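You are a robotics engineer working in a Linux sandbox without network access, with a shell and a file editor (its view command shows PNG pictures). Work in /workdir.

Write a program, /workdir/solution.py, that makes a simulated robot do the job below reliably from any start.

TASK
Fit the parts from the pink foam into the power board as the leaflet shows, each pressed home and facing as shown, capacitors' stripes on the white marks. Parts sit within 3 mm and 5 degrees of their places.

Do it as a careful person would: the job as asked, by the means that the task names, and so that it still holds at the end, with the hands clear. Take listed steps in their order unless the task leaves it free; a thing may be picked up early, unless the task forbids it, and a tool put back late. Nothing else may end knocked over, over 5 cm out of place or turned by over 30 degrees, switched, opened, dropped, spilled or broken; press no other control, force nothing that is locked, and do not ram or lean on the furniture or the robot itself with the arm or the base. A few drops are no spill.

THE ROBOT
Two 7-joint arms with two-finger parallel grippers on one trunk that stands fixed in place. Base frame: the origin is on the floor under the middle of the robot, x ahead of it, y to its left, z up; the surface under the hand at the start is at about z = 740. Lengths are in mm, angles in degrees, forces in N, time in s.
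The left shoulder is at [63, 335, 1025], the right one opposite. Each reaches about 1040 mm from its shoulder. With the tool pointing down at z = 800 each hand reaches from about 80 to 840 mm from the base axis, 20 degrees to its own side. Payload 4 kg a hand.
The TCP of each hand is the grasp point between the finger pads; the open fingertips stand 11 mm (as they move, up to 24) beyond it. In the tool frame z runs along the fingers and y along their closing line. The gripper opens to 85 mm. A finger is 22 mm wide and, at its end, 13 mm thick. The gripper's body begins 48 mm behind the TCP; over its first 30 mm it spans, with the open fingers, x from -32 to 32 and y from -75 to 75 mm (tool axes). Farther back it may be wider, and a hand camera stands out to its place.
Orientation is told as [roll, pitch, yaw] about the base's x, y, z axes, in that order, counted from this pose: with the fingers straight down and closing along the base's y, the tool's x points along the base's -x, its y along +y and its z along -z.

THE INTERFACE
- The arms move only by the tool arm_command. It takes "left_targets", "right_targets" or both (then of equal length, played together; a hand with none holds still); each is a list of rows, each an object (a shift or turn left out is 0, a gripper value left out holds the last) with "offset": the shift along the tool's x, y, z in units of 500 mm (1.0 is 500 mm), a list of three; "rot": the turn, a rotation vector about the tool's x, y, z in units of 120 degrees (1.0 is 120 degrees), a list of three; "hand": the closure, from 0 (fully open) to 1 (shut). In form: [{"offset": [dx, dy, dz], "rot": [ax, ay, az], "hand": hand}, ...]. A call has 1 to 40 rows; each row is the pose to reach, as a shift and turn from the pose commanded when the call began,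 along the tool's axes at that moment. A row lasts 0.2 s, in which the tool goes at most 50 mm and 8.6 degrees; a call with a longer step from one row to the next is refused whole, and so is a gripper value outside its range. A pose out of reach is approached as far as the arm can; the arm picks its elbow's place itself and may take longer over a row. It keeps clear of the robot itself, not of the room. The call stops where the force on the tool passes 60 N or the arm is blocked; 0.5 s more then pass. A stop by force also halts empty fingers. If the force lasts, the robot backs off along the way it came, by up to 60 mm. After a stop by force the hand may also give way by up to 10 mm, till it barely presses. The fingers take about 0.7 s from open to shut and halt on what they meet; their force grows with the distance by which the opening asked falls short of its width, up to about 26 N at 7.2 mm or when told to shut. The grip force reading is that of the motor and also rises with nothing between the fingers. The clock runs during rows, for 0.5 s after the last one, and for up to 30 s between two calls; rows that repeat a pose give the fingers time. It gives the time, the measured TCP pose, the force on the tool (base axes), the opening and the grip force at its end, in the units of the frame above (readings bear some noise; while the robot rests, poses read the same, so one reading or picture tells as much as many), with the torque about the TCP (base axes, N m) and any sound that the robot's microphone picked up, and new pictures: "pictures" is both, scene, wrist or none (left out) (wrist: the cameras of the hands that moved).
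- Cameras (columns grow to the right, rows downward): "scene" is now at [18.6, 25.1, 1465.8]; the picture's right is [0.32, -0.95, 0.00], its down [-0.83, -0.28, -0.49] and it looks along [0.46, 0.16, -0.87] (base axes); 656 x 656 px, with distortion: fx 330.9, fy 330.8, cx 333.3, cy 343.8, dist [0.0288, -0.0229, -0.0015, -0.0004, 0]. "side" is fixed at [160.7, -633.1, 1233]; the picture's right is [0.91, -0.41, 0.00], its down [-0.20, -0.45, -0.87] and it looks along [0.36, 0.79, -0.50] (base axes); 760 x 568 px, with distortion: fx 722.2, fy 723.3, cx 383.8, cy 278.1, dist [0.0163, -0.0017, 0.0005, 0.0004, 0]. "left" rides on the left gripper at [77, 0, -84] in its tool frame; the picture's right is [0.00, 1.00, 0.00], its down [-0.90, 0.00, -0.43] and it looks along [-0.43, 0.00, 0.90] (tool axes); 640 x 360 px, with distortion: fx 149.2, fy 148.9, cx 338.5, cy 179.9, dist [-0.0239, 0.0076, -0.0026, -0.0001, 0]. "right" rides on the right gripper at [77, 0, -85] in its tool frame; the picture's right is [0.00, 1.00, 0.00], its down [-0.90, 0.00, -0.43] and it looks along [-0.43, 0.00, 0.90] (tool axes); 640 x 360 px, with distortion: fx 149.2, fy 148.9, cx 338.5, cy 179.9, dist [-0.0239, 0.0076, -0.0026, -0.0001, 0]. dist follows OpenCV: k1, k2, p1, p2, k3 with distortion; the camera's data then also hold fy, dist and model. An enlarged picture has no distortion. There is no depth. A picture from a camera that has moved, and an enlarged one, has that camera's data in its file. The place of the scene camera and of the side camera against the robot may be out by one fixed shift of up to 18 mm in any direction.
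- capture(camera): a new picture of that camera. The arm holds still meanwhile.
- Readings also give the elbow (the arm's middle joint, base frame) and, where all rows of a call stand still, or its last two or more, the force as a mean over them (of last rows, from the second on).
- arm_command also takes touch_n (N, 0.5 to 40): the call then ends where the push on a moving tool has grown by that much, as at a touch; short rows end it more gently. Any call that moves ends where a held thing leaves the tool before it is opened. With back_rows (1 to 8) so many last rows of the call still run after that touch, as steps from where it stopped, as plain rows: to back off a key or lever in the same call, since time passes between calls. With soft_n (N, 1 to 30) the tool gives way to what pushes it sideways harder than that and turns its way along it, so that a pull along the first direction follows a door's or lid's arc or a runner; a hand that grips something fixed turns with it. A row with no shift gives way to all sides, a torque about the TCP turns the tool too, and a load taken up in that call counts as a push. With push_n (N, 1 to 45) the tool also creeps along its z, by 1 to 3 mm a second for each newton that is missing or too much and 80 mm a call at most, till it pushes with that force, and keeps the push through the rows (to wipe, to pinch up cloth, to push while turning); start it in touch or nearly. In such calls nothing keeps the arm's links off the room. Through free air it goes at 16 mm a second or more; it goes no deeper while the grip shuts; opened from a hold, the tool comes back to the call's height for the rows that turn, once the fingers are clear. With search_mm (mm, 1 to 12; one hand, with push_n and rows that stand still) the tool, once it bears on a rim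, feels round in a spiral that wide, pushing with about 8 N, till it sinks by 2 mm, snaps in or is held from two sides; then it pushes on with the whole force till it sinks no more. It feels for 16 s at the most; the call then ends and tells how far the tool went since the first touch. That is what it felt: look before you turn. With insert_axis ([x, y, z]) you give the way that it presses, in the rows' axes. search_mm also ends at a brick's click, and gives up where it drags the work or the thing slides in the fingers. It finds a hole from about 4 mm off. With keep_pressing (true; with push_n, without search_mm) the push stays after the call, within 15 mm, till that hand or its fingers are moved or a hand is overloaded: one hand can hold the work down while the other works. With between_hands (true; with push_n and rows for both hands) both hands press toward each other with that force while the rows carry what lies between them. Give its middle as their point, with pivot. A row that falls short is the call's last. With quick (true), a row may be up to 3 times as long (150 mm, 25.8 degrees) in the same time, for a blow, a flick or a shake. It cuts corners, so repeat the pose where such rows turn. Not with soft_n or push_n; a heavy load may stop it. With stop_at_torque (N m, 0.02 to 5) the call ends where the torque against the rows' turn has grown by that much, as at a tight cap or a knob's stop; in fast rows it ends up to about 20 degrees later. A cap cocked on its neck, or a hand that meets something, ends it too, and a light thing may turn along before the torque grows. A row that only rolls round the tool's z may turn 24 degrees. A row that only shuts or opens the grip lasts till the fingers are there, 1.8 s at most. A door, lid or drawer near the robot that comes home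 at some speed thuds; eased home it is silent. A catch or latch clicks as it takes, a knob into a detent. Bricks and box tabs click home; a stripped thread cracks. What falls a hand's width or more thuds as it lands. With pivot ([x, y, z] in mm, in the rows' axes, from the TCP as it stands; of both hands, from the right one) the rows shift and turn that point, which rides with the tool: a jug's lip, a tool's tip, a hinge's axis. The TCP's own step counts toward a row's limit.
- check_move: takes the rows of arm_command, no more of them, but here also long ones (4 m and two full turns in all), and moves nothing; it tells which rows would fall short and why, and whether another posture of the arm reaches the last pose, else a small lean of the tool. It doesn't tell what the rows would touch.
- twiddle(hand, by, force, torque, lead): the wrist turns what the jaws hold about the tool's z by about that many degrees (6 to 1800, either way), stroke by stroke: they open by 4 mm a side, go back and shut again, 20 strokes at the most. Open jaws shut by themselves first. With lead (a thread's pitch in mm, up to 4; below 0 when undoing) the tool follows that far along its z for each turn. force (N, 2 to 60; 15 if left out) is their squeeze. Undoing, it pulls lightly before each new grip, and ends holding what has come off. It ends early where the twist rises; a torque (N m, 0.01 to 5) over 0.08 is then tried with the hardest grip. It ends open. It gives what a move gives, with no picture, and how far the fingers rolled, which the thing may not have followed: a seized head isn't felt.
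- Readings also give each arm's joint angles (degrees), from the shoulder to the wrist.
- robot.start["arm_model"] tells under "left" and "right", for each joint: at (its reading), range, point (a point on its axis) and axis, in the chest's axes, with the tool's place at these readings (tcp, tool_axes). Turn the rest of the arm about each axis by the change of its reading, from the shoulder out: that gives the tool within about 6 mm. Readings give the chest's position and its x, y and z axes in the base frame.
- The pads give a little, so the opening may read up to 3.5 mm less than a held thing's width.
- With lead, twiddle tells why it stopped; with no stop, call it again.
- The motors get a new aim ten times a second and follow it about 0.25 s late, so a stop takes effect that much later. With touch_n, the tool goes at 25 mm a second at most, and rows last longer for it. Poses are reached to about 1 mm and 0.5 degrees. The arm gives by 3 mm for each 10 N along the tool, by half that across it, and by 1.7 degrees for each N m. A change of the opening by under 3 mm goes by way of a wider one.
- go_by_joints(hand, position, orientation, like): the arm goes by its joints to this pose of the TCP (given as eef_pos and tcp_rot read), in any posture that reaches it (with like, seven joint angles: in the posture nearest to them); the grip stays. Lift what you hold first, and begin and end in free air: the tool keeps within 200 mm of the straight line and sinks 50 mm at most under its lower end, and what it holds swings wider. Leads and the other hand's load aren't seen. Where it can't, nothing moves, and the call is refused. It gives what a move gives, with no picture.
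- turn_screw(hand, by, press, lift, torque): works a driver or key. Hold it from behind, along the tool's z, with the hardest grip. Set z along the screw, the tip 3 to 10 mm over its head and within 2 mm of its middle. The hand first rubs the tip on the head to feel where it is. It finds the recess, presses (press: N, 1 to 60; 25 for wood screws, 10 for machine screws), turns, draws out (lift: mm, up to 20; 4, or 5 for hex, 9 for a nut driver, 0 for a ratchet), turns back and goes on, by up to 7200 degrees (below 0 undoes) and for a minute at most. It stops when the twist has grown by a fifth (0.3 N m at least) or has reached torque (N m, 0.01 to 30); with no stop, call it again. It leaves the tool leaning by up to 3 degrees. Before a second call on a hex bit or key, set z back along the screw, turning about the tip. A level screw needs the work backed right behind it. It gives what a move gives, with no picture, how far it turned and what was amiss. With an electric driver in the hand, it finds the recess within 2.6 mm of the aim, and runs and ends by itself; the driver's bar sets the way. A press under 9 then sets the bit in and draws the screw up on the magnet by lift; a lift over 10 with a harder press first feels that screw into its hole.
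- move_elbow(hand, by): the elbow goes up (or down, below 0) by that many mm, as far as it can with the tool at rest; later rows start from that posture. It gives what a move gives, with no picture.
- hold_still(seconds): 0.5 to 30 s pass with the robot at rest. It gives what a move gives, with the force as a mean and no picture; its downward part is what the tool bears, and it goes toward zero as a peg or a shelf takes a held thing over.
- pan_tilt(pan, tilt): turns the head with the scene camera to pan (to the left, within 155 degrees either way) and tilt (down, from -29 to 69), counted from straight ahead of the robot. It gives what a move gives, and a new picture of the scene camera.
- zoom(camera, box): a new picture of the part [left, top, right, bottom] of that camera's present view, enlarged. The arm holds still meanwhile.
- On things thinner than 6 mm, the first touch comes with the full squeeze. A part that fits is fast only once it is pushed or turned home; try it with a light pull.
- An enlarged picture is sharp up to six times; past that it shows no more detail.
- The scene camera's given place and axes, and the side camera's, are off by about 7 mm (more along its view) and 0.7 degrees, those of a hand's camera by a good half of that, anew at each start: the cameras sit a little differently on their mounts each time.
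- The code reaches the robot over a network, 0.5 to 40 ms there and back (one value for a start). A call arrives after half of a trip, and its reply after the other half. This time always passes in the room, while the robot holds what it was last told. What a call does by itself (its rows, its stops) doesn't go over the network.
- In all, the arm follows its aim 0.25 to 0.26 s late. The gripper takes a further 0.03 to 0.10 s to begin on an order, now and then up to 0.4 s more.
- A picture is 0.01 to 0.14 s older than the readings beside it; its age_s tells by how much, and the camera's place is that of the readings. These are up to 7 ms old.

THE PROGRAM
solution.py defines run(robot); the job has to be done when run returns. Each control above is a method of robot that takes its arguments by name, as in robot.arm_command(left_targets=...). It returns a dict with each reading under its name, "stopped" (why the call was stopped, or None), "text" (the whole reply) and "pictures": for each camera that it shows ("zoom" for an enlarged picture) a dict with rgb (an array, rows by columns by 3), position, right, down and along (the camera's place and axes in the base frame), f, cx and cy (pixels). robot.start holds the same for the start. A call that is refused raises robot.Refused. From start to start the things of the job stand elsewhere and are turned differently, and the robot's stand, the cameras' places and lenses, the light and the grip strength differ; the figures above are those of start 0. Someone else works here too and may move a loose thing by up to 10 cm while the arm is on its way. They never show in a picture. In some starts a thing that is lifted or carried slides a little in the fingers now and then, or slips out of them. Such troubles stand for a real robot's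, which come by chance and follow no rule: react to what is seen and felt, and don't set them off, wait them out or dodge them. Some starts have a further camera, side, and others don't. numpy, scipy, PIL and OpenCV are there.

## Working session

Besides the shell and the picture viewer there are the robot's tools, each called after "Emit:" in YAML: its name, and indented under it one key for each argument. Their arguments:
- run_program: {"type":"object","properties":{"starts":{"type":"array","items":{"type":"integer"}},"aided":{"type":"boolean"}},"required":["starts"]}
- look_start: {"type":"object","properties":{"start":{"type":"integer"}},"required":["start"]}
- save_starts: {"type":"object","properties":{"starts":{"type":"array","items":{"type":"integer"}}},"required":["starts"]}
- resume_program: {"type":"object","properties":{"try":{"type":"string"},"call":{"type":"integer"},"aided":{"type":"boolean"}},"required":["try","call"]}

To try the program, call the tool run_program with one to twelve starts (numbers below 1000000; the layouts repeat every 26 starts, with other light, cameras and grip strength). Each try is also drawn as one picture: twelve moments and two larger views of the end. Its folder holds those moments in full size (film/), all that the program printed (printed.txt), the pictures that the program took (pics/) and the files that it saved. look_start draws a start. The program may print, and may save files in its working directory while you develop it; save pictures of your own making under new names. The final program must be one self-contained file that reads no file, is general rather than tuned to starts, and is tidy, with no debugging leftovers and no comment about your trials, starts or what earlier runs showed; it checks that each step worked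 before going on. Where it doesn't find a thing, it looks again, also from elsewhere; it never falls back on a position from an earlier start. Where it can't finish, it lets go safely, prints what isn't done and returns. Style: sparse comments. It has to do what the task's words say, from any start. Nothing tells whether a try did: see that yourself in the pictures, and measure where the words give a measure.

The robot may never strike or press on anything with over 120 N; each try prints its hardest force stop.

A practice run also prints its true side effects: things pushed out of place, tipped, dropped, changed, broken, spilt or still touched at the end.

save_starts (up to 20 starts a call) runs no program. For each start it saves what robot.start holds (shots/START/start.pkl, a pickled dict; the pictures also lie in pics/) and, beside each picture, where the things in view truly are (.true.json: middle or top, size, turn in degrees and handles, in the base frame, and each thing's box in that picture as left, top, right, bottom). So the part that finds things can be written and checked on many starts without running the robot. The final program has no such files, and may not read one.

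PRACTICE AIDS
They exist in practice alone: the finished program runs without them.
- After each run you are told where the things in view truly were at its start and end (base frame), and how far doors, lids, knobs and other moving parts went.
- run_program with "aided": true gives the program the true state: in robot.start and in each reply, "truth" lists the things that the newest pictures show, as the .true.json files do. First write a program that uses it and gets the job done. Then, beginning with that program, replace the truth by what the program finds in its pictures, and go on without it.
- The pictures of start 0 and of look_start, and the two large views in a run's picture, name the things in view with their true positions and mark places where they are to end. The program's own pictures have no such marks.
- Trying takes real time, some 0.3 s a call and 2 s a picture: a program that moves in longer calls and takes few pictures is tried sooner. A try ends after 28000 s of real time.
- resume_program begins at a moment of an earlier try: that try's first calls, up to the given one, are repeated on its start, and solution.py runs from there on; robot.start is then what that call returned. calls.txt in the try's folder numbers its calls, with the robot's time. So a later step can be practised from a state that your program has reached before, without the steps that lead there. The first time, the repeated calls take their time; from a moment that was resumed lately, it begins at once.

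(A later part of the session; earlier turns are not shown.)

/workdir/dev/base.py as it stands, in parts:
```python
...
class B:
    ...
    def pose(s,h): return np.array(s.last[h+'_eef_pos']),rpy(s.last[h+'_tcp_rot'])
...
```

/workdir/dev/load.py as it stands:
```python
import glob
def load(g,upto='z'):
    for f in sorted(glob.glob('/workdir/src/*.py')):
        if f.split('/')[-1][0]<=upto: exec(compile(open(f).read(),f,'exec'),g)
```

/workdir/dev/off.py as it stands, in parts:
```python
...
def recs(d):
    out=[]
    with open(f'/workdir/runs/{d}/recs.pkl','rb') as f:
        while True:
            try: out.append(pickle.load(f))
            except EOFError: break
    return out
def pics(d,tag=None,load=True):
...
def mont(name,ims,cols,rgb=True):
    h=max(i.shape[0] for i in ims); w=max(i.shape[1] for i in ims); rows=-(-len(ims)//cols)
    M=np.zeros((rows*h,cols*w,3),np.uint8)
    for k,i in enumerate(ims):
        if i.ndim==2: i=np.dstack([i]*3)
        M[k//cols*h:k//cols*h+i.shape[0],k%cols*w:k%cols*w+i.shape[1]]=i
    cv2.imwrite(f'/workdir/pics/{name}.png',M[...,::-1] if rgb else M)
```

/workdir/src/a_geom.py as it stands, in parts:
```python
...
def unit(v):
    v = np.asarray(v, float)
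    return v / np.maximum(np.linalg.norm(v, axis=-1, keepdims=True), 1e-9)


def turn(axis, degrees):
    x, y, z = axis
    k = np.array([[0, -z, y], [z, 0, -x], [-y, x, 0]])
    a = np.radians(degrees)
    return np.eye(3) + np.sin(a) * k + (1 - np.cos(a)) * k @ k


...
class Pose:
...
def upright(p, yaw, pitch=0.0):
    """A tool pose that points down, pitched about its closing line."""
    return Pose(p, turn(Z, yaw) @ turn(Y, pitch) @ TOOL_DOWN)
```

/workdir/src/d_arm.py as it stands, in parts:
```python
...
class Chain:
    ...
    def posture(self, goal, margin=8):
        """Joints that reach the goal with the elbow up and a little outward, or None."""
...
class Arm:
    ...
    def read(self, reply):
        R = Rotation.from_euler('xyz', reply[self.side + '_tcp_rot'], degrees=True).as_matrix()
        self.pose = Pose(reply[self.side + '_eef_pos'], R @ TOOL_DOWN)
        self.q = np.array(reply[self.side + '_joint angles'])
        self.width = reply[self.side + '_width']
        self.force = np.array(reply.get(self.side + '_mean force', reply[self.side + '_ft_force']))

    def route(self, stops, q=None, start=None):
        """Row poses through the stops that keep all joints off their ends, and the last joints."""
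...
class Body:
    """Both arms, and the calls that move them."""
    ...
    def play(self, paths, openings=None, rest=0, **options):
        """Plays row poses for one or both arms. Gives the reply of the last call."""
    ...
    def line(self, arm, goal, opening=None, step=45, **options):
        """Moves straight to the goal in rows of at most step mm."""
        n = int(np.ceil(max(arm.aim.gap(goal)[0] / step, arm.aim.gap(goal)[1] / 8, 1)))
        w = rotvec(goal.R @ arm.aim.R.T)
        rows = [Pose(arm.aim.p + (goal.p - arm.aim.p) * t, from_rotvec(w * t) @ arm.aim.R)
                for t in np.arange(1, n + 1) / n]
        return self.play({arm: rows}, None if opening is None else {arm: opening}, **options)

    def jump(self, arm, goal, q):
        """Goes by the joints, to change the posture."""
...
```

View /workdir/pics/a.png

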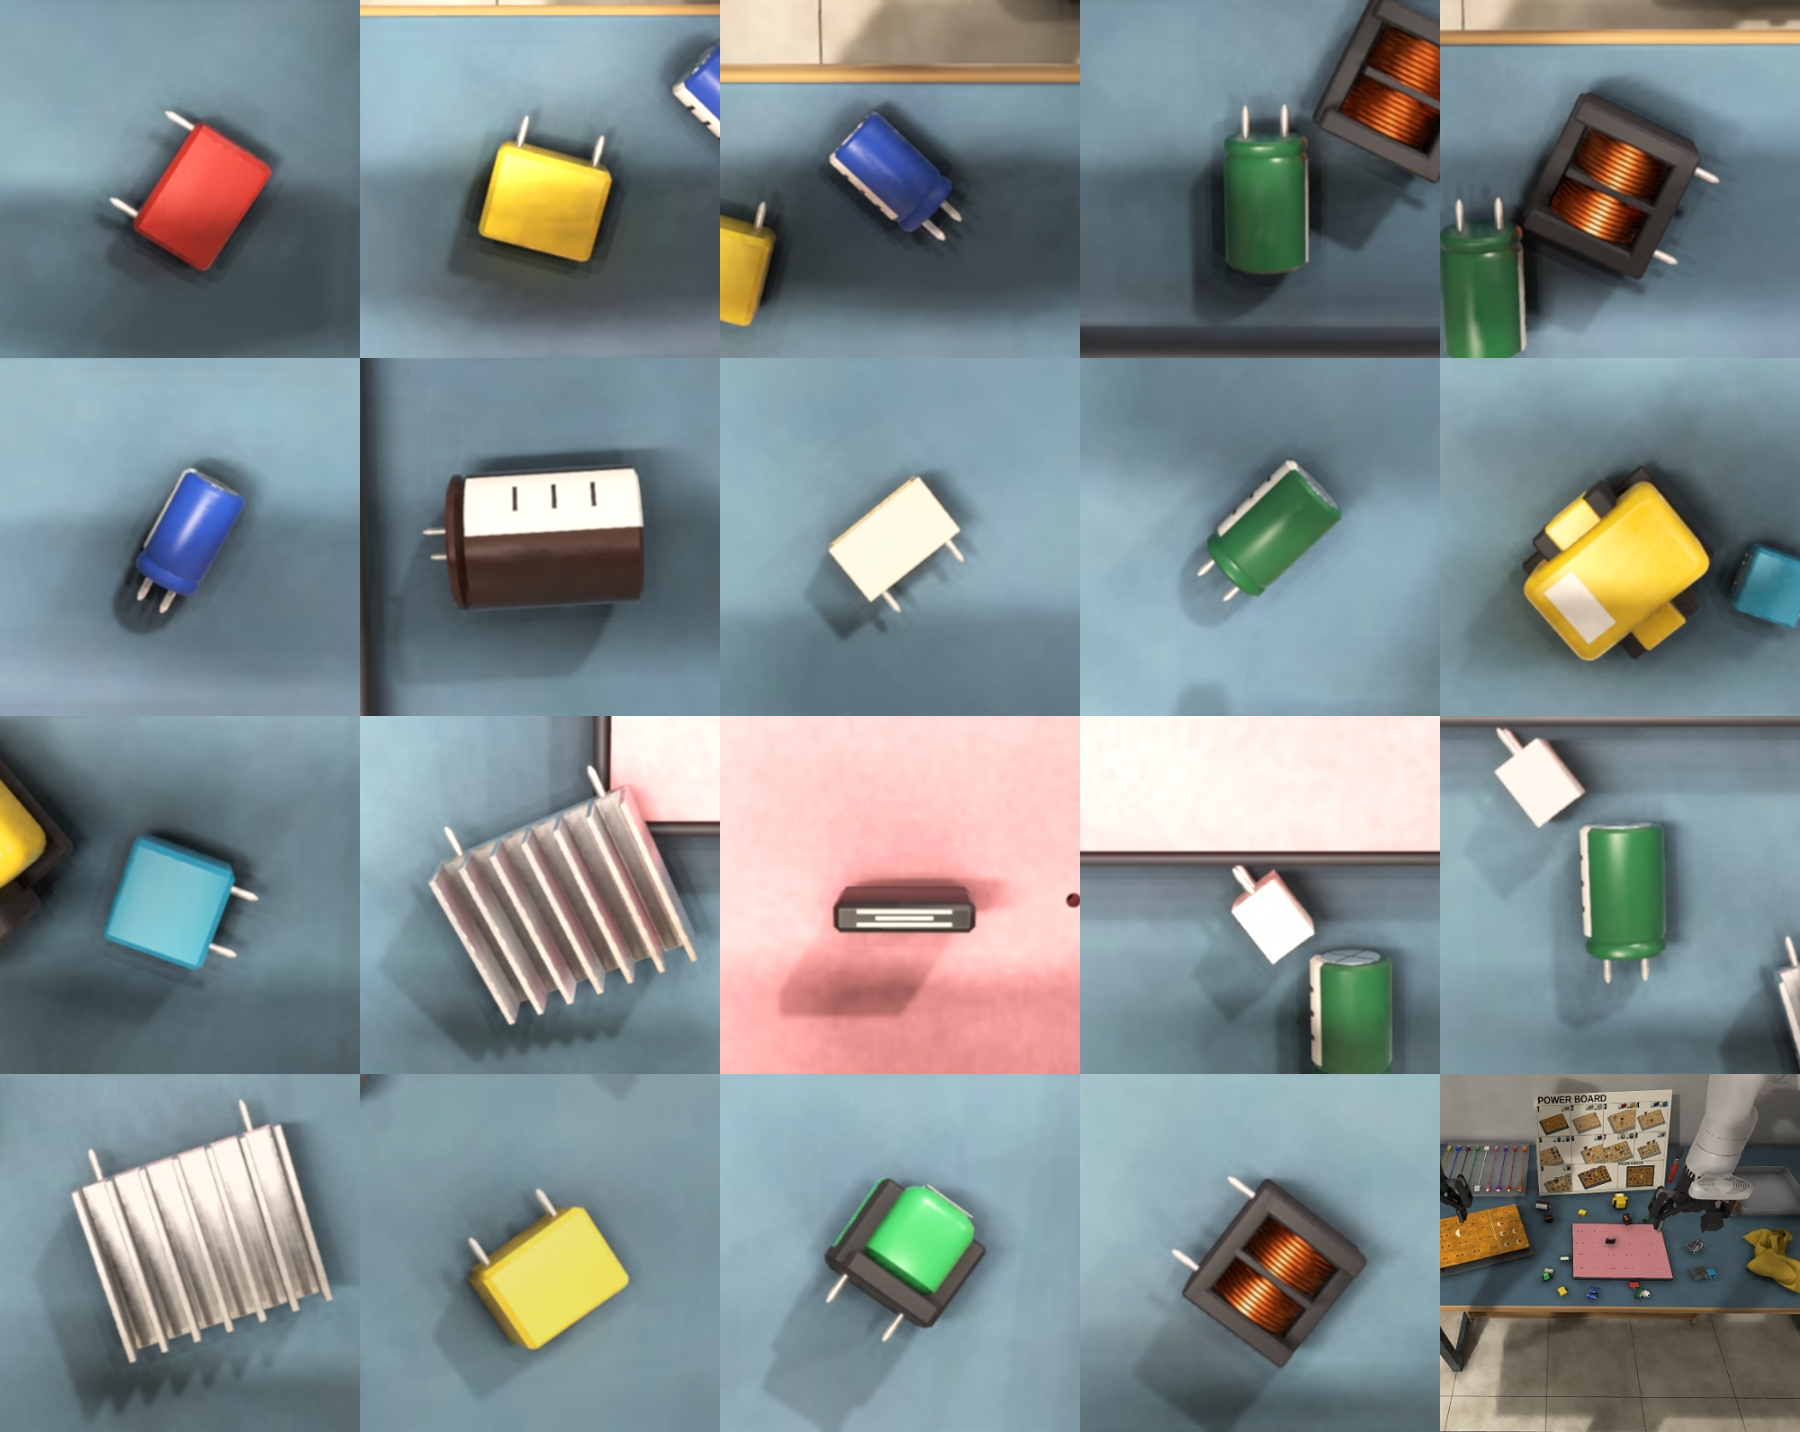

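View /workdir/pics/b.png

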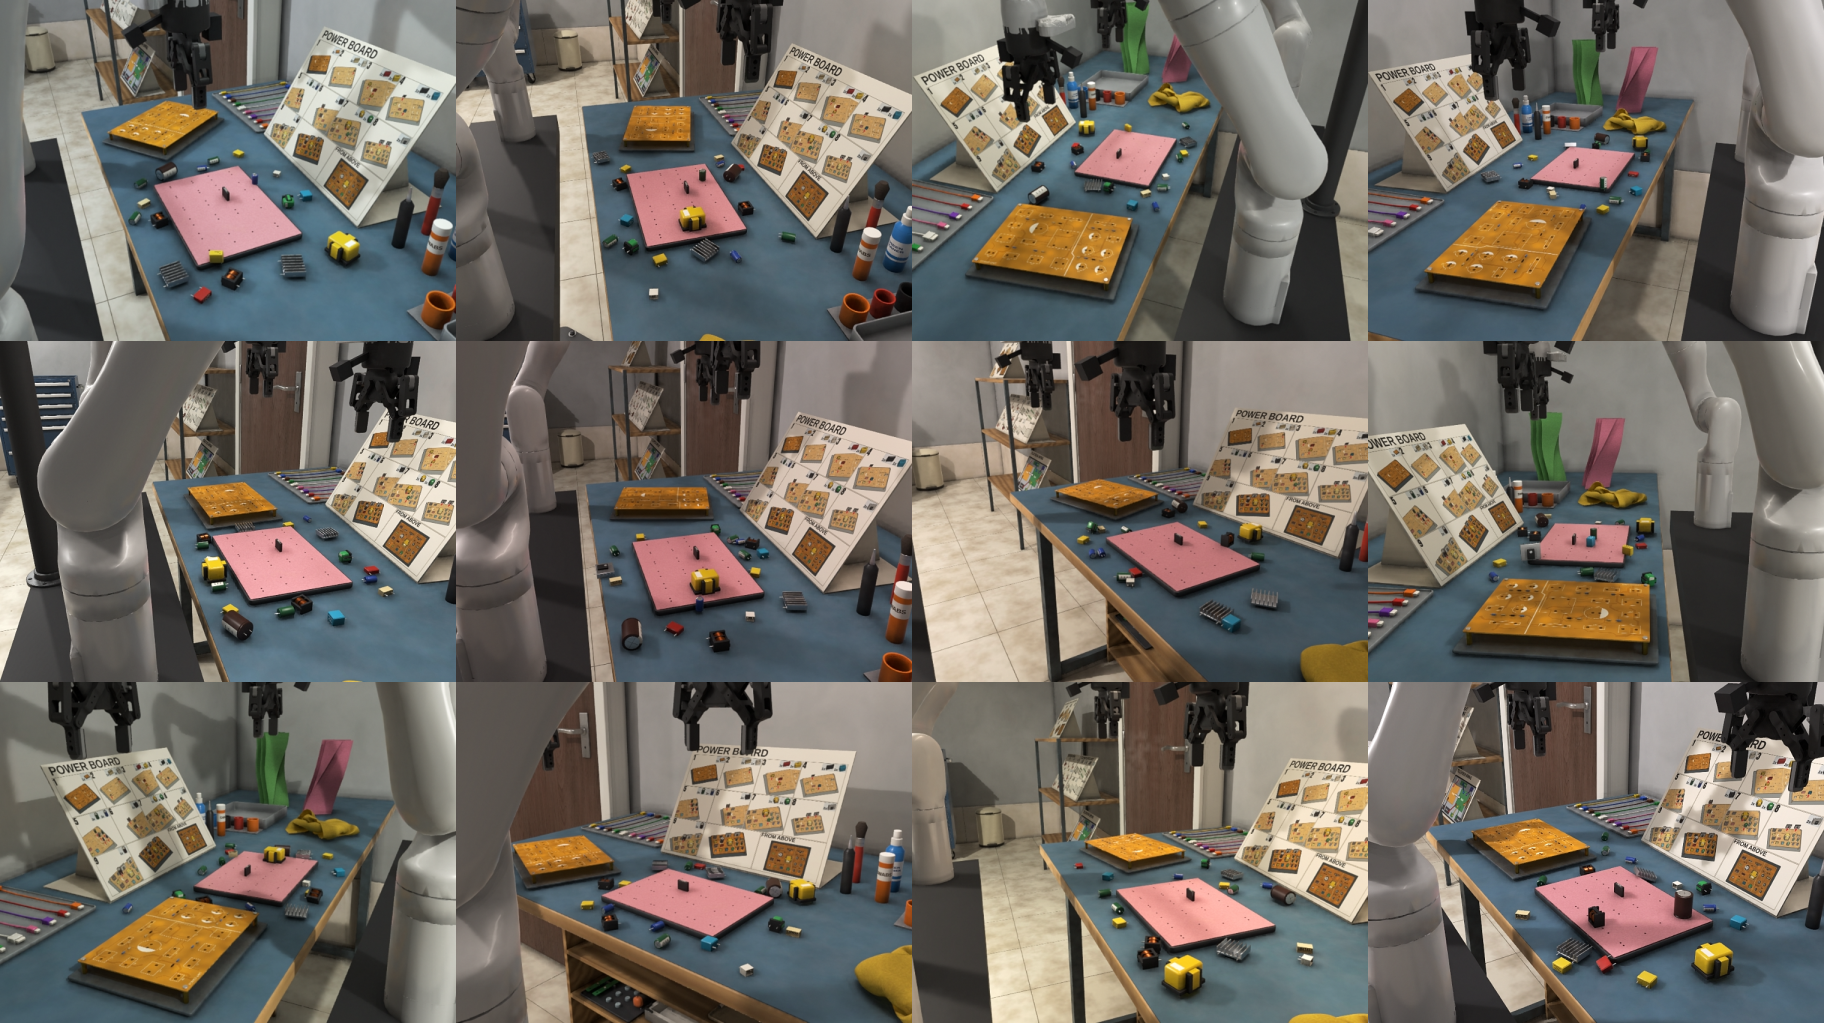

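```bash
cd /workdir && cat > dev/exp_survey.py <<'E'
import sys; sys.path.insert(0,'/workdir/dev')
import load, spy; load.load(globals(),'d')
def told(p): return Pose(p['position'],np.array([p['right'],p['down'],p['along']]).T)
def run(robot):
    robot=spy.Spy(robot); b=Body(robot); A,B=b.right,b.left
    mount={a:a.pose.inv()@told(robot.start['pictures'][a.side]) for a in b.arms}
    def zoom(arm,P,z,sq=False):
        k=robot.start['pictures'][arm.side]; H,W=k['rgb'].shape[:2]
        q=(arm.pose@mount[arm]).inv()(P); u,v=k['cx']+k['f']*q[0]/q[2],k['cy']+k['f']*q[1]/q[2]; w,h=W/z/2,H/z/2
        if sq: h=w
        u=np.clip(u,w,W-w); v=np.clip(v,h,H-h)
        r=robot.zoom(camera=arm.side,box=[int(u-w),int(v-h),int(u+w),int(v+h)]); robot.log(r['pictures']['zoom']['rgb'].shape,r['pictures']['zoom']['f'])
    def eye(arm,e,yaw,pitch=0):
        to=unit((arm.chain.shoulder-e)*[1,1,0])
        for pull in range(0,300,20):
            t=upright([0,0,0],yaw,pitch); t.p=e+pull*to-t.R@mount[arm].p
            if arm.chain.posture(t) is None: continue
            rows,q=arm.route([t])
            robot.log('pull',pull,rows is None)
            if rows is None: b.jump(arm,t,arm.chain.posture(t))
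            else: b.play({arm:rows},rest=1)
            return True
        robot.log('cannot',e,yaw,pitch)
    T=robot.start['truth']
    if isinstance(T,dict): T=T['things']
    F=np.array([t for t in T if 'rect' in t['name']][0]['centre'])*[1,1,0]+[-15,-20,740]
    O=np.array([t for t in T if 'board' in t['name']][0]['centre'])*[1,1,0]+[0,0,769]
    def survey(arm,dx,dy):
        robot.tag='survey'
        eye(arm,F+[dx,dy,330],0); c=(arm.pose@mount[arm]).p*[1,1,0]+[0,0,740]
        zoom(arm,c+[40,-150,0],3.6,True); zoom(arm,c+[40,150,0],3.6,True)
        robot.tag='wide'; zoom(arm,c+[60,0,0],1.7)
    b.line(B,upright([380,400,1000],0))
    for dx,dy in((40,-250),(-140,-250),(-140,-20),(40,-20)): survey(A,dx,dy)
    def calib(arm,C,views):
        robot.tag='cal'+arm.side
        for yaw,pitch,h,back in views:
            if eye(arm,C+h*Z-back*(turn(Z,yaw)@X),yaw,pitch): zoom(arm,C,3.6,True)
    calib(A,F+13*Z,[(0,0,230,0),(0,-25,200,90),(-60,25,230,-70),(-120,0,230,0),(-180,20,230,-60),(-90,-25,200,90)])
    b.play({A:A.route([upright([380,-400,1000],0)])[0]})
    for dx,dy in((-140,200),(40,200)): survey(B,dx,dy)
    calib(B,O,[(0,0,230,0),(0,-25,200,90),(60,25,230,-70),(120,0,230,0),(180,20,230,-60),(90,-25,200,90)])
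E
cp dev/exp_survey.py solution.py; cat shots/0/pics/000_left.json; rm -rf runs/003* runs/004* runs/005*
```

```text
{"position": [431.1, 367.6, 1136.5], "right": [0.0006, 1.0, 0.0], "down": [0.902, -0.0006, 0.4317], "along": [0.4317, -0.0002, -0.902], "f": 149.2, "cx": 338.5, "cy": 179.9, "fy": 148.9, "dist": [-0.0239, 0.0076, -0.0026, -0.0001, 0], "model": "radial", "age_s": 0.041}
```

Emit:
run_program:
  starts: [1,9]
  aided: true

```text
start 1: the program ran to its end; ended at 53 s after 50 calls; force stops 0; side effects: none; picture: runs/011_start1/film.png
truly, at the start (base frame, mm): bare power board middle [507.0, 209.0, 755.0], turned 87.0 degrees; mains connector middle [531.0, -140.0, 747.0], turned -141.0 degrees; output connector middle [288.0, 83.0, 745.0], turned 129.0 degrees; mains capacitor middle [553.0, -2.0, 745.0], turned 128.0 degrees; mains capacitor middle [278.0, -294.0, 745.0], turned 75.0 degrees; film capacitor middle [358.0, -359.0, 744.0], turned 148.0 degrees; relay middle [464.0, -358.0, 747.0], turned 160.0 degrees; rectifier middle [443.0, -145.0, 760.0], turned -90.0 degrees; electrolytic capacitor middle [264.0, -256.0, 747.0], turned 136.0 degrees; electrolytic capacitor middle [281.0, -77.0, 746.0], turned 62.0 degrees; electrolytic capacitor middle [557.0, -122.0, 748.0], turned 92.0 degrees; electrolytic capacitor middle [290.0, -202.0, 748.0], turned -89.0 degrees; electrolytic capacitor middle [347.0, 90.0, 748.0], turned 46.0 degrees; line choke middle [600.0, -218.0, 749.0], turned -38.0 degrees; line choke middle [272.0, -174.0, 749.0], turned 154.0 degrees; standby transformer middle [487.0, 23.0, 751.0], turned 56.0 degrees
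truly, at the end (base frame, mm): bare power board middle [507.0, 209.0, 755.0], turned 87.0 degrees; mains connector middle [531.0, -140.0, 747.0], turned -141.0 degrees; output connector middle [288.0, 83.0, 745.0], turned 129.0 degrees; mains capacitor middle [553.0, -2.0, 745.0], turned 128.0 degrees; mains capacitor middle [278.0, -294.0, 745.0], turned 75.0 degrees; film capacitor middle [358.0, -359.0, 744.0], turned 148.0 degrees; relay middle [464.0, -358.0, 747.0], turned 160.0 degrees; rectifier middle [443.0, -145.0, 760.0], turned -90.0 degrees; electrolytic capacitor middle [264.0, -256.0, 747.0], turned 136.0 degrees; electrolytic capacitor middle [281.0, -77.0, 746.0], turned 62.0 degrees; electrolytic capacitor middle [557.0, -122.0, 748.0], turned 92.0 degrees; electrolytic capacitor middle [290.0, -202.0, 748.0], turned -89.0 degrees; electrolytic capacitor middle [347.0, 90.0, 748.0], turned 46.0 degrees; line choke middle [600.0, -218.0, 749.0], turned -38.0 degrees; line choke middle [272.0, -174.0, 749.0], turned 154.0 degrees; standby transformer middle [487.0, 23.0, 751.0], turned 56.0 degrees

start 9: the program ran to its end; ended at 52 s after 51 calls; force stops 0; side effects: none; picture: runs/011_start9/film.png
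truly, at the start (base frame, mm): bare power board middle [661.0, 229.0, 755.0], turned -72.0 degrees; mains connector middle [478.0, -227.0, 745.0], turned -31.0 degrees; output connector middle [549.0, 28.0, 745.0], turned 81.0 degrees; mains capacitor middle [775.0, -73.0, 745.0], turned -112.0 degrees; mains capacitor middle [486.0, -11.0, 745.0], turned -150.0 degrees; film capacitor middle [509.0, -197.0, 744.0], turned 89.0 degrees; relay middle [541.0, -409.0, 747.0], turned -80.0 degrees; rectifier middle [643.0, -145.0, 760.0], turned -90.0 degrees; electrolytic capacitor middle [489.0, -93.0, 746.0], turned -14.0 degrees; electrolytic capacitor middle [472.0, -82.0, 746.0], turned 160.0 degrees; electrolytic capacitor middle [474.0, -204.0, 748.0], turned 56.0 degrees; electrolytic capacitor middle [590.0, -19.0, 748.0], turned 5.0 degrees; electrolytic capacitor middle [745.0, -269.0, 748.0], turned -136.0 degrees; line choke middle [727.0, -204.0, 763.0], turned -162.0 degrees; line choke middle [742.0, 34.0, 749.0], turned -78.0 degrees; standby transformer middle [525.0, 35.0, 751.0], turned -68.0 degrees
truly, at the end (base frame, mm): bare power board middle [661.0, 229.0, 755.0], turned -72.0 degrees; mains connector middle [478.0, -227.0, 745.0], turned -31.0 degrees; output connector middle [549.0, 28.0, 745.0], turned 81.0 degrees; mains capacitor middle [775.0, -73.0, 745.0], turned -112.0 degrees; mains capacitor middle [486.0, -11.0, 745.0], turned -150.0 degrees; film capacitor middle [509.0, -197.0, 744.0], turned 89.0 degrees; relay middle [541.0, -409.0, 747.0], turned -80.0 degrees; rectifier middle [643.0, -145.0, 760.0], turned -90.0 degrees; electrolytic capacitor middle [489.0, -93.0, 746.0], turned -14.0 degrees; electrolytic capacitor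 middle [472.0, -82.0, 746.0], turned 160.0 degrees; electrolytic capacitor middle [474.0, -204.0, 748.0], turned 56.0 degrees; electrolytic capacitor middle [590.0, -19.0, 748.0], turned 5.0 degrees; electrolytic capacitor middle [745.0, -269.0, 748.0], turned -136.0 degrees; line choke middle [727.0, -204.0, 763.0], turned -162.0 degrees; line choke middle [742.0, 34.0, 749.0], turned -78.0 degrees; standby transformer middle [525.0, 35.0, 751.0], turned -68.0 degrees
```

```bash
cd /workdir && cut -c1-170 runs/011_start9/log.txt | grep -v '^(' | head -70; grep '^(' runs/011_start9/log.txt | head -4; python - <<'E'
import sys; sys.path.insert(0,'dev')
from off import *
P=pics('011_start9')
mont('a',[cv2.resize(p['rgb'],None,fx=.55,fy=.55,interpolation=cv2.INTER_AREA) for p in P],5)
E
```

```text
#1 arm_ t=2.0 rt=1  L5 [380.3, 400.9, 1000.5] [-0.1, -0.1, 0.0] F[-0.4, 0.2, 0.1] w85.1 
pull 120 False
#2 arm_ t=3.9 rt=3  R6 [625.8, -401.2, 984.7] [0.1, 0.0, 0.0] F[0.0, 0.2, -0.2] w85.2 
#3 zoom t= rt=4   right
#4 zoom t= rt=5   right
#5 zoom t= rt=6   right
pull 0 False
#6 arm_ t=5.2 rt=6  R3 [564.7, -416.1, 985.0] [0.0, -0.2, 0.0] F[0.6, 0.1, -0.5] w85.2 
#7 zoom t= rt=8   right
#8 zoom t= rt=8   right
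#9 zoom t= rt=9   right
pull 0 False
#10 arm_ t=7.4 rt=11  R7 [564.2, -185.3, 984.7] [-0.1, 0.0, 0.0] F[-0.5, 0.0, 0.1] w85.2 
#11 zoom t= rt=12   right
#12 zoom t= rt=13   right
#13 zoom t= rt=13   right
pull 40 False
#14 arm_ t=9.2 rt=14  R5 [706.0, -195.2, 985.4] [0.0, 0.0, 0.0] F[0.2, -0.3, 0.3] w85.2 
#15 zoom t= rt=15   right
#16 zoom t= rt=16   right
#17 zoom t= rt=17   right
pull 0 False
#18 arm_ t=10.7 rt=18  R4 [704.3, -165.4, 898.4] [0.0, -0.1, 0.0] F[-0.5, 0.1, 0.4] w85.2 
#19 zoom t= rt=19   right
pull 0 False
#20 arm_ t=12.4 rt=21  R5 [643.9, -165.2, 909.3] [0.2, -24.9, -0.3] F[0.1, 0.6, -0.1] w85.2 
#21 zoom t= rt=22   right
pull 0 False
#22 arm_ t=15.2 rt=23  R11 [679.8, -255.9, 874.0] [0.0, 25.2, -60.2] F[-0.6, 1.2, -0.1] w85.2 
#23 zoom t= rt=25   right
pull 0 False
#24 arm_ t=17.9 rt=26  R10 [589.1, -231.9, 898.4] [0.2, 0.0, -120.2] F[-1.1, -1.0, 0.3] w85.2 
#25 zoom t= rt=28   right
pull 0 False
#26 arm_ t=20.4 rt=29  R9 [523.5, -165.0, 876.6] [-0.1, 20.0, 179.7] F[0.4, -0.1, 0.2] w85.2 
#27 zoom t= rt=30   right
pull 0 False
#28 arm_ t=23.9 rt=32  R14 [627.9, -180.9, 909.5] [-0.2, -24.8, -90.0] F[-0.7, 0.5, 0.4] w85.2 
#29 zoom t= rt=34   right
#30 arm_ t=28.6 rt=37  R20 [481.5, -310.8, 962.3] [0.1, -10.2, 111.0] F[0.2, 0.1, -0.3] w85.2 
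#31 arm_ t=31.9 rt=39  R14 [379.3, -400.3, 999.5] [0.2, -0.2, 0.1] F[0.6, 0.4, 0.0] w85.2 
pull 0 False
#32 arm_ t=34.7 rt=41  L11 [563.7, 35.2, 985.0] [0.0, 0.0, 0.0] F[-0.5, 0.3, -0.5] w85.1 
#33 zoom t= rt=42   left
#34 zoom t= rt=43   left
#35 zoom t= rt=44   left
pull 80 False
#36 arm_ t=36.3 rt=45  L4 [672.5, 69.9, 985.8] [-0.1, 0.0, 0.1] F[-0.2, 0.5, 0.0] w85.1 
#37 zoom t= rt=46   left
#38 zoom t= rt=47   left
#39 zoom t= rt=48   left
pull 0 False
#40 arm_ t=38.3 rt=49  L6 [738.5, 228.4, 914.8] [-0.1, 0.0, 0.1] F[0.2, -0.2, -0.2] w85.1 
#41 zoom t= rt=50   left
pull 0 False
#42 arm_ t=40.2 rt=52  L5 [676.4, 228.8, 925.4] [0.1, -25.1, -0.1] F[0.5, 0.3, -1.3] w85.1 
#43 zoom t= rt=53   left
pull 20 False
#44 arm_ t=43.1 rt=55  L11 [693.1, 319.6, 889.6] [-0.2, 25.0, 59.9] F[-0.6, 0.4, -0.2] w85.1 
#45 zoom t= rt=56   left
pull 0 False
#46 arm_ t=45.9 rt=58  L10 [622.5, 295.5, 914.8] [-0.3, 0.0, 119.8] F[-0.4, 0.0, -0.2] w85.1 
#47 zoom t= rt=60   left
pull 0 False
#48 arm_ t=48.3 rt=61  L9 [558.2, 228.9, 893.3] [0.2, 20.0, -179.9] F[0.1, -0.3, 0.1] w85.1 
#49 zoom t= rt=63   left
pull 0 False
#50 arm_ t=51.8 rt=65  L14 [661.3, 243.7, 924.7] [-0.1, -25.2, 90.0] F[-0.5, 0.3, -0.4] w85.1 
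#51 zoom t= rt=66   left
(358, 640, 3) 297.3
(358, 640, 3) 297.3
(358, 640, 3) 247.8
(358, 640, 3) 295.6
```

View /workdir/pics/a.png

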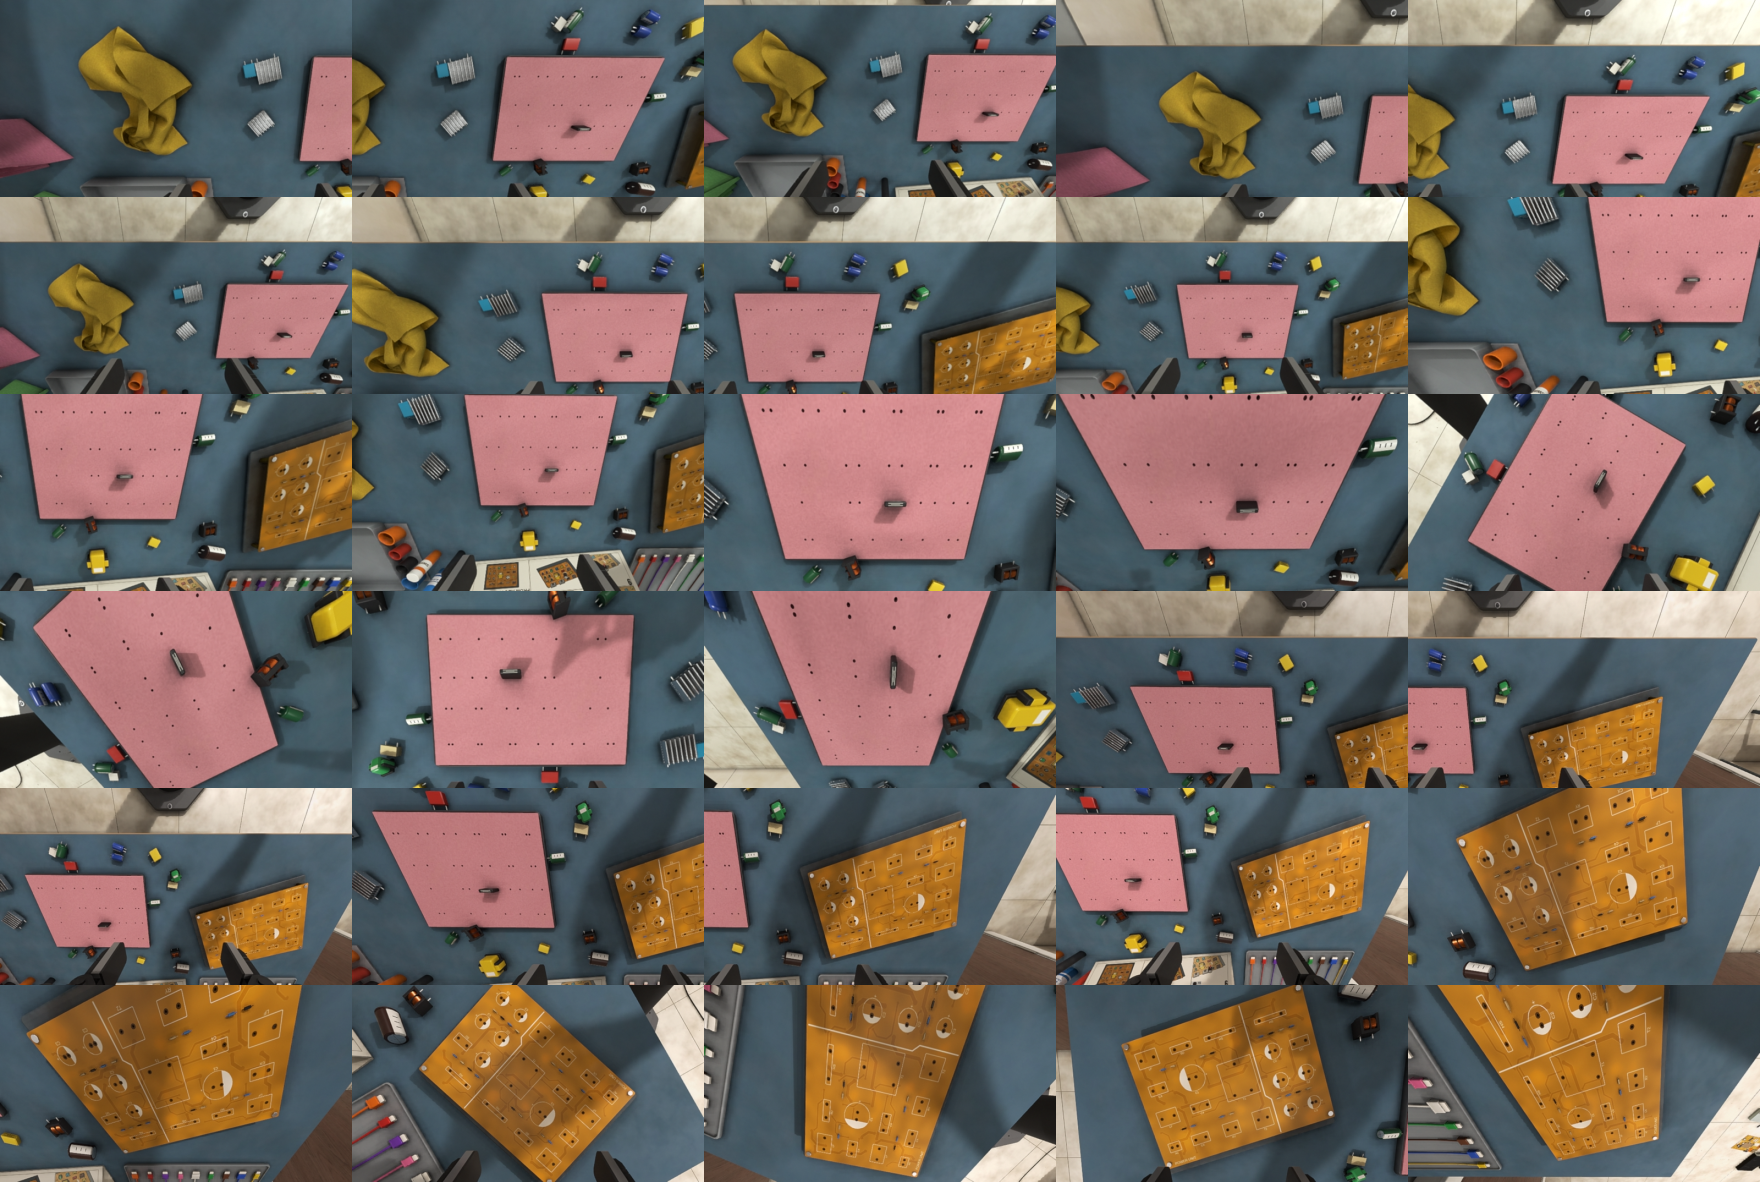

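```bash
cd /workdir && python - <<'E'
import sys; sys.path.insert(0,'dev')
from off import *
for r in recs('011_start9'):
    if r['name']!='zoom' and 'right_joint angles' in r and r['n']<33: print(r['n'],r['right_tcp_rot'],r['right_joint angles'],r['right_elbow'])
st=pickle.load(open('shots/9/start.pkl','rb')); print(st['arm_model']['right']['range'], st['right_joint angles'], st['left_joint angles'])
for s in range(0,26,2):
    st=pickle.load(open(f'shots/{s}/start.pkl','rb')); print(st['right_joint angles'], st['left_joint angles'],st['chest position'])
E
```

```text
1 [0.0, -0.1, 0.0] [-25.1, 30.0, -57.2, 89.8, 25.9, 74.4, 144.4] [244.7, -424.5, 1391.9]
2 [0.1, 0.0, 0.0] [-28.7, 46.9, -50.4, 61.3, 34.3, 85.5, 166.0] [325.8, -484.1, 1318.1]
6 [0.0, -0.2, 0.0] [-37.7, 39.9, -53.2, 76.1, 31.6, 78.9, 165.4] [267.4, -500.3, 1350.2]
10 [-0.1, 0.0, 0.0] [-9.8, 40.8, -50.5, 73.0, 30.9, 79.9, 141.2] [325.6, -382.9, 1347.0]
14 [0.0, 0.0, 0.0] [3.3, 59.7, -43.6, 27.4, 37.1, 99.2, 158.0] [418.6, -316.8, 1238.1]
18 [0.0, -0.1, 0.0] [2.2, 62.9, -45.0, 39.7, 39.2, 87.0, 150.9] [431.5, -322.8, 1218.3]
20 [0.2, -24.9, -0.3] [-4.4, 39.6, -39.6, 92.4, 53.9, 42.7, 119.4] [324.5, -356.4, 1349.2]
22 [0.0, 25.2, -60.2] [-13.4, 68.4, -41.4, 35.7, 14.6, 92.8, 111.1] [436.8, -424.7, 1183.5]
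24 [0.2, 0.0, -120.2] [-0.8, 40.0, -19.8, 79.3, 14.3, 63.0, 38.6] [329.3, -340.0, 1346.0]
26 [-0.1, 20.0, 179.7] [33.5, 26.2, 12.1, 112.6, 6.5, 23.5, -29.4] [219.6, -232.5, 1402.8]
28 [-0.2, -24.8, -90.0] [22.0, 52.9, -10.0, 54.4, 29.4, 87.0, 55.8] [372.5, -209.6, 1279.7]
30 [0.1, -10.2, 111.0] [6.5, 23.0, 15.3, 95.1, -16.0, 68.5, -54.4] [225.4, -316.7, 1409.2]
31 [0.2, -0.2, 0.1] [20.1, 5.8, 36.5, 110.6, -4.1, 64.7, -161.8] [105.8, -323.0, 1443.0]
32 [0.1, -0.2, 0.3] [20.1, 5.8, 36.5, 110.5, -4.0, 64.8, -161.8] [105.8, -323.0, 1443.0]
[[-175.0, 175.0], [-126.0, 126.0], [-175.0, 175.0], [2.0, 145.0], [-175.0, 175.0], [-117.0, 117.0], [-175.0, 175.0]] [-25.1, 29.9, -57.1, 89.8, 25.9, 74.4, 144.3] [-7.8, 21.9, -28.7, 87.0, 10.7, 73.9, 157.8]
[43.2, 22.7, -3.4, 89.3, 1.4, 68.0, 133.1] [29.2, 24.4, 52.5, 82.8, -19.3, 82.2, -156.6] [0.0, 0.0, 1024.8]
[-33.9, 34.4, -78.2, 81.3, 33.6, 90.6, 138.5] [8.7, 19.8, -29.3, 77.3, 9.6, 85.3, 142.6] [-0.0, -0.1, 1024.9]
[-6.3, 19.7, -43.7, 87.7, 13.8, 78.1, 141.4] [-10.2, 24.1, -34.0, 87.7, 13.8, 72.4, 154.2] [0.0, 0.0, 1024.8]
[-1.1, 33.0, -40.2, 75.4, 20.9, 78.8, 141.7] [1.5, 14.7, -28.2, 89.0, 7.1, 78.1, 149.6] [0.0, 0.2, 1024.6]
[-10.0, 17.0, -45.7, 83.1, 12.1, 85.0, 144.5] [-6.7, 28.1, -40.2, 77.1, 18.0, 81.1, 147.1] [-0.2, 0.0, 1024.8]
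[28.1, 30.3, 55.6, 81.5, -24.9, 81.0, -152.4] [17.8, 22.9, -21.9, 76.9, 8.4, 81.8, 140.6] [0.0, 0.3, 1024.8]
[1.1, 22.2, -39.5, 84.5, 14.2, 78.3, 138.7] [-9.9, 24.6, -38.3, 78.9, 15.1, 81.6, 151.9] [0.2, 0.1, 1024.8]
[-19.9, 19.0, -58.4, 85.2, 16.2, 84.7, 141.4] [-2.2, 33.5, -40.5, 78.6, 21.8, 75.7, 141.1] [0.2, 0.1, 1024.8]
[-33.5, 33.3, -73.6, 85.2, 31.9, 85.1, 139.9] [-11.0, 26.6, -37.2, 89.2, 16.8, 69.8, 150.9] [-0.1, -0.1, 1024.8]
[-20.9, 31.6, -55.6, 87.9, 26.6, 74.6, 142.2] [-7.5, 18.8, -25.3, 84.2, 8.1, 78.8, 161.8] [-0.0, -0.0, 1024.7]
[-3.2, 31.1, -39.3, 77.8, 19.6, 77.9, 144.0] [-3.1, 27.3, -30.2, 85.7, 14.1, 70.8, 151.0] [-0.0, -0.1, 1024.8]
[-24.4, 33.7, -64.0, 85.3, 30.5, 79.9, 138.9] [-2.9, 17.6, -39.2, 80.9, 11.1, 85.4, 144.1] [0.1, -0.0, 1024.7]
[23.5, 30.3, 55.6, 85.9, -25.3, 77.1, -145.9] [41.3, 21.2, -4.5, 89.9, 1.7, 69.0, 133.8] [-0.0, 0.1, 1024.7]
```

```bash
cd /workdir && python - <<'E'
s=open('dev/exp_survey.py').read()
a=s.index("        eye(arm,F+[dx,dy,330],0)"); b=s.index("    b.line(B,upright([380,400")
s=s[:a]+'''        eye(arm,F+[dx,dy,300],0)
        k=robot.start['pictures'][arm.side]
        for v in (-1.12,-0.42):
            for u in (-1.3,-0.04):
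                x,y=k['cx']+k['f']*u,max(0,k['cy']+k['f']*v)
                robot.zoom(camera=arm.side,box=[int(x),int(y),int(x)+200,int(y)+112])
'''+s[b:]
s=s.replace("zoom(arm,C,3.6,True)","zoom(arm,C,2.6)").replace("(0,0,230,0),(0,-25,200,90),(-60,25,230,-70),(-120,0,230,0),(-180,20,230,-60),(-90,-25,200,90)","(0,0,230,0),(0,-25,190,90),(-60,22,220,-50),(-120,0,230,0),(-180,20,220,-50),(-90,-25,190,90)")
open('dev/exp_survey.py','w').write(s)
E
cp dev/exp_survey.py solution.py
```

```text
(no output)
```

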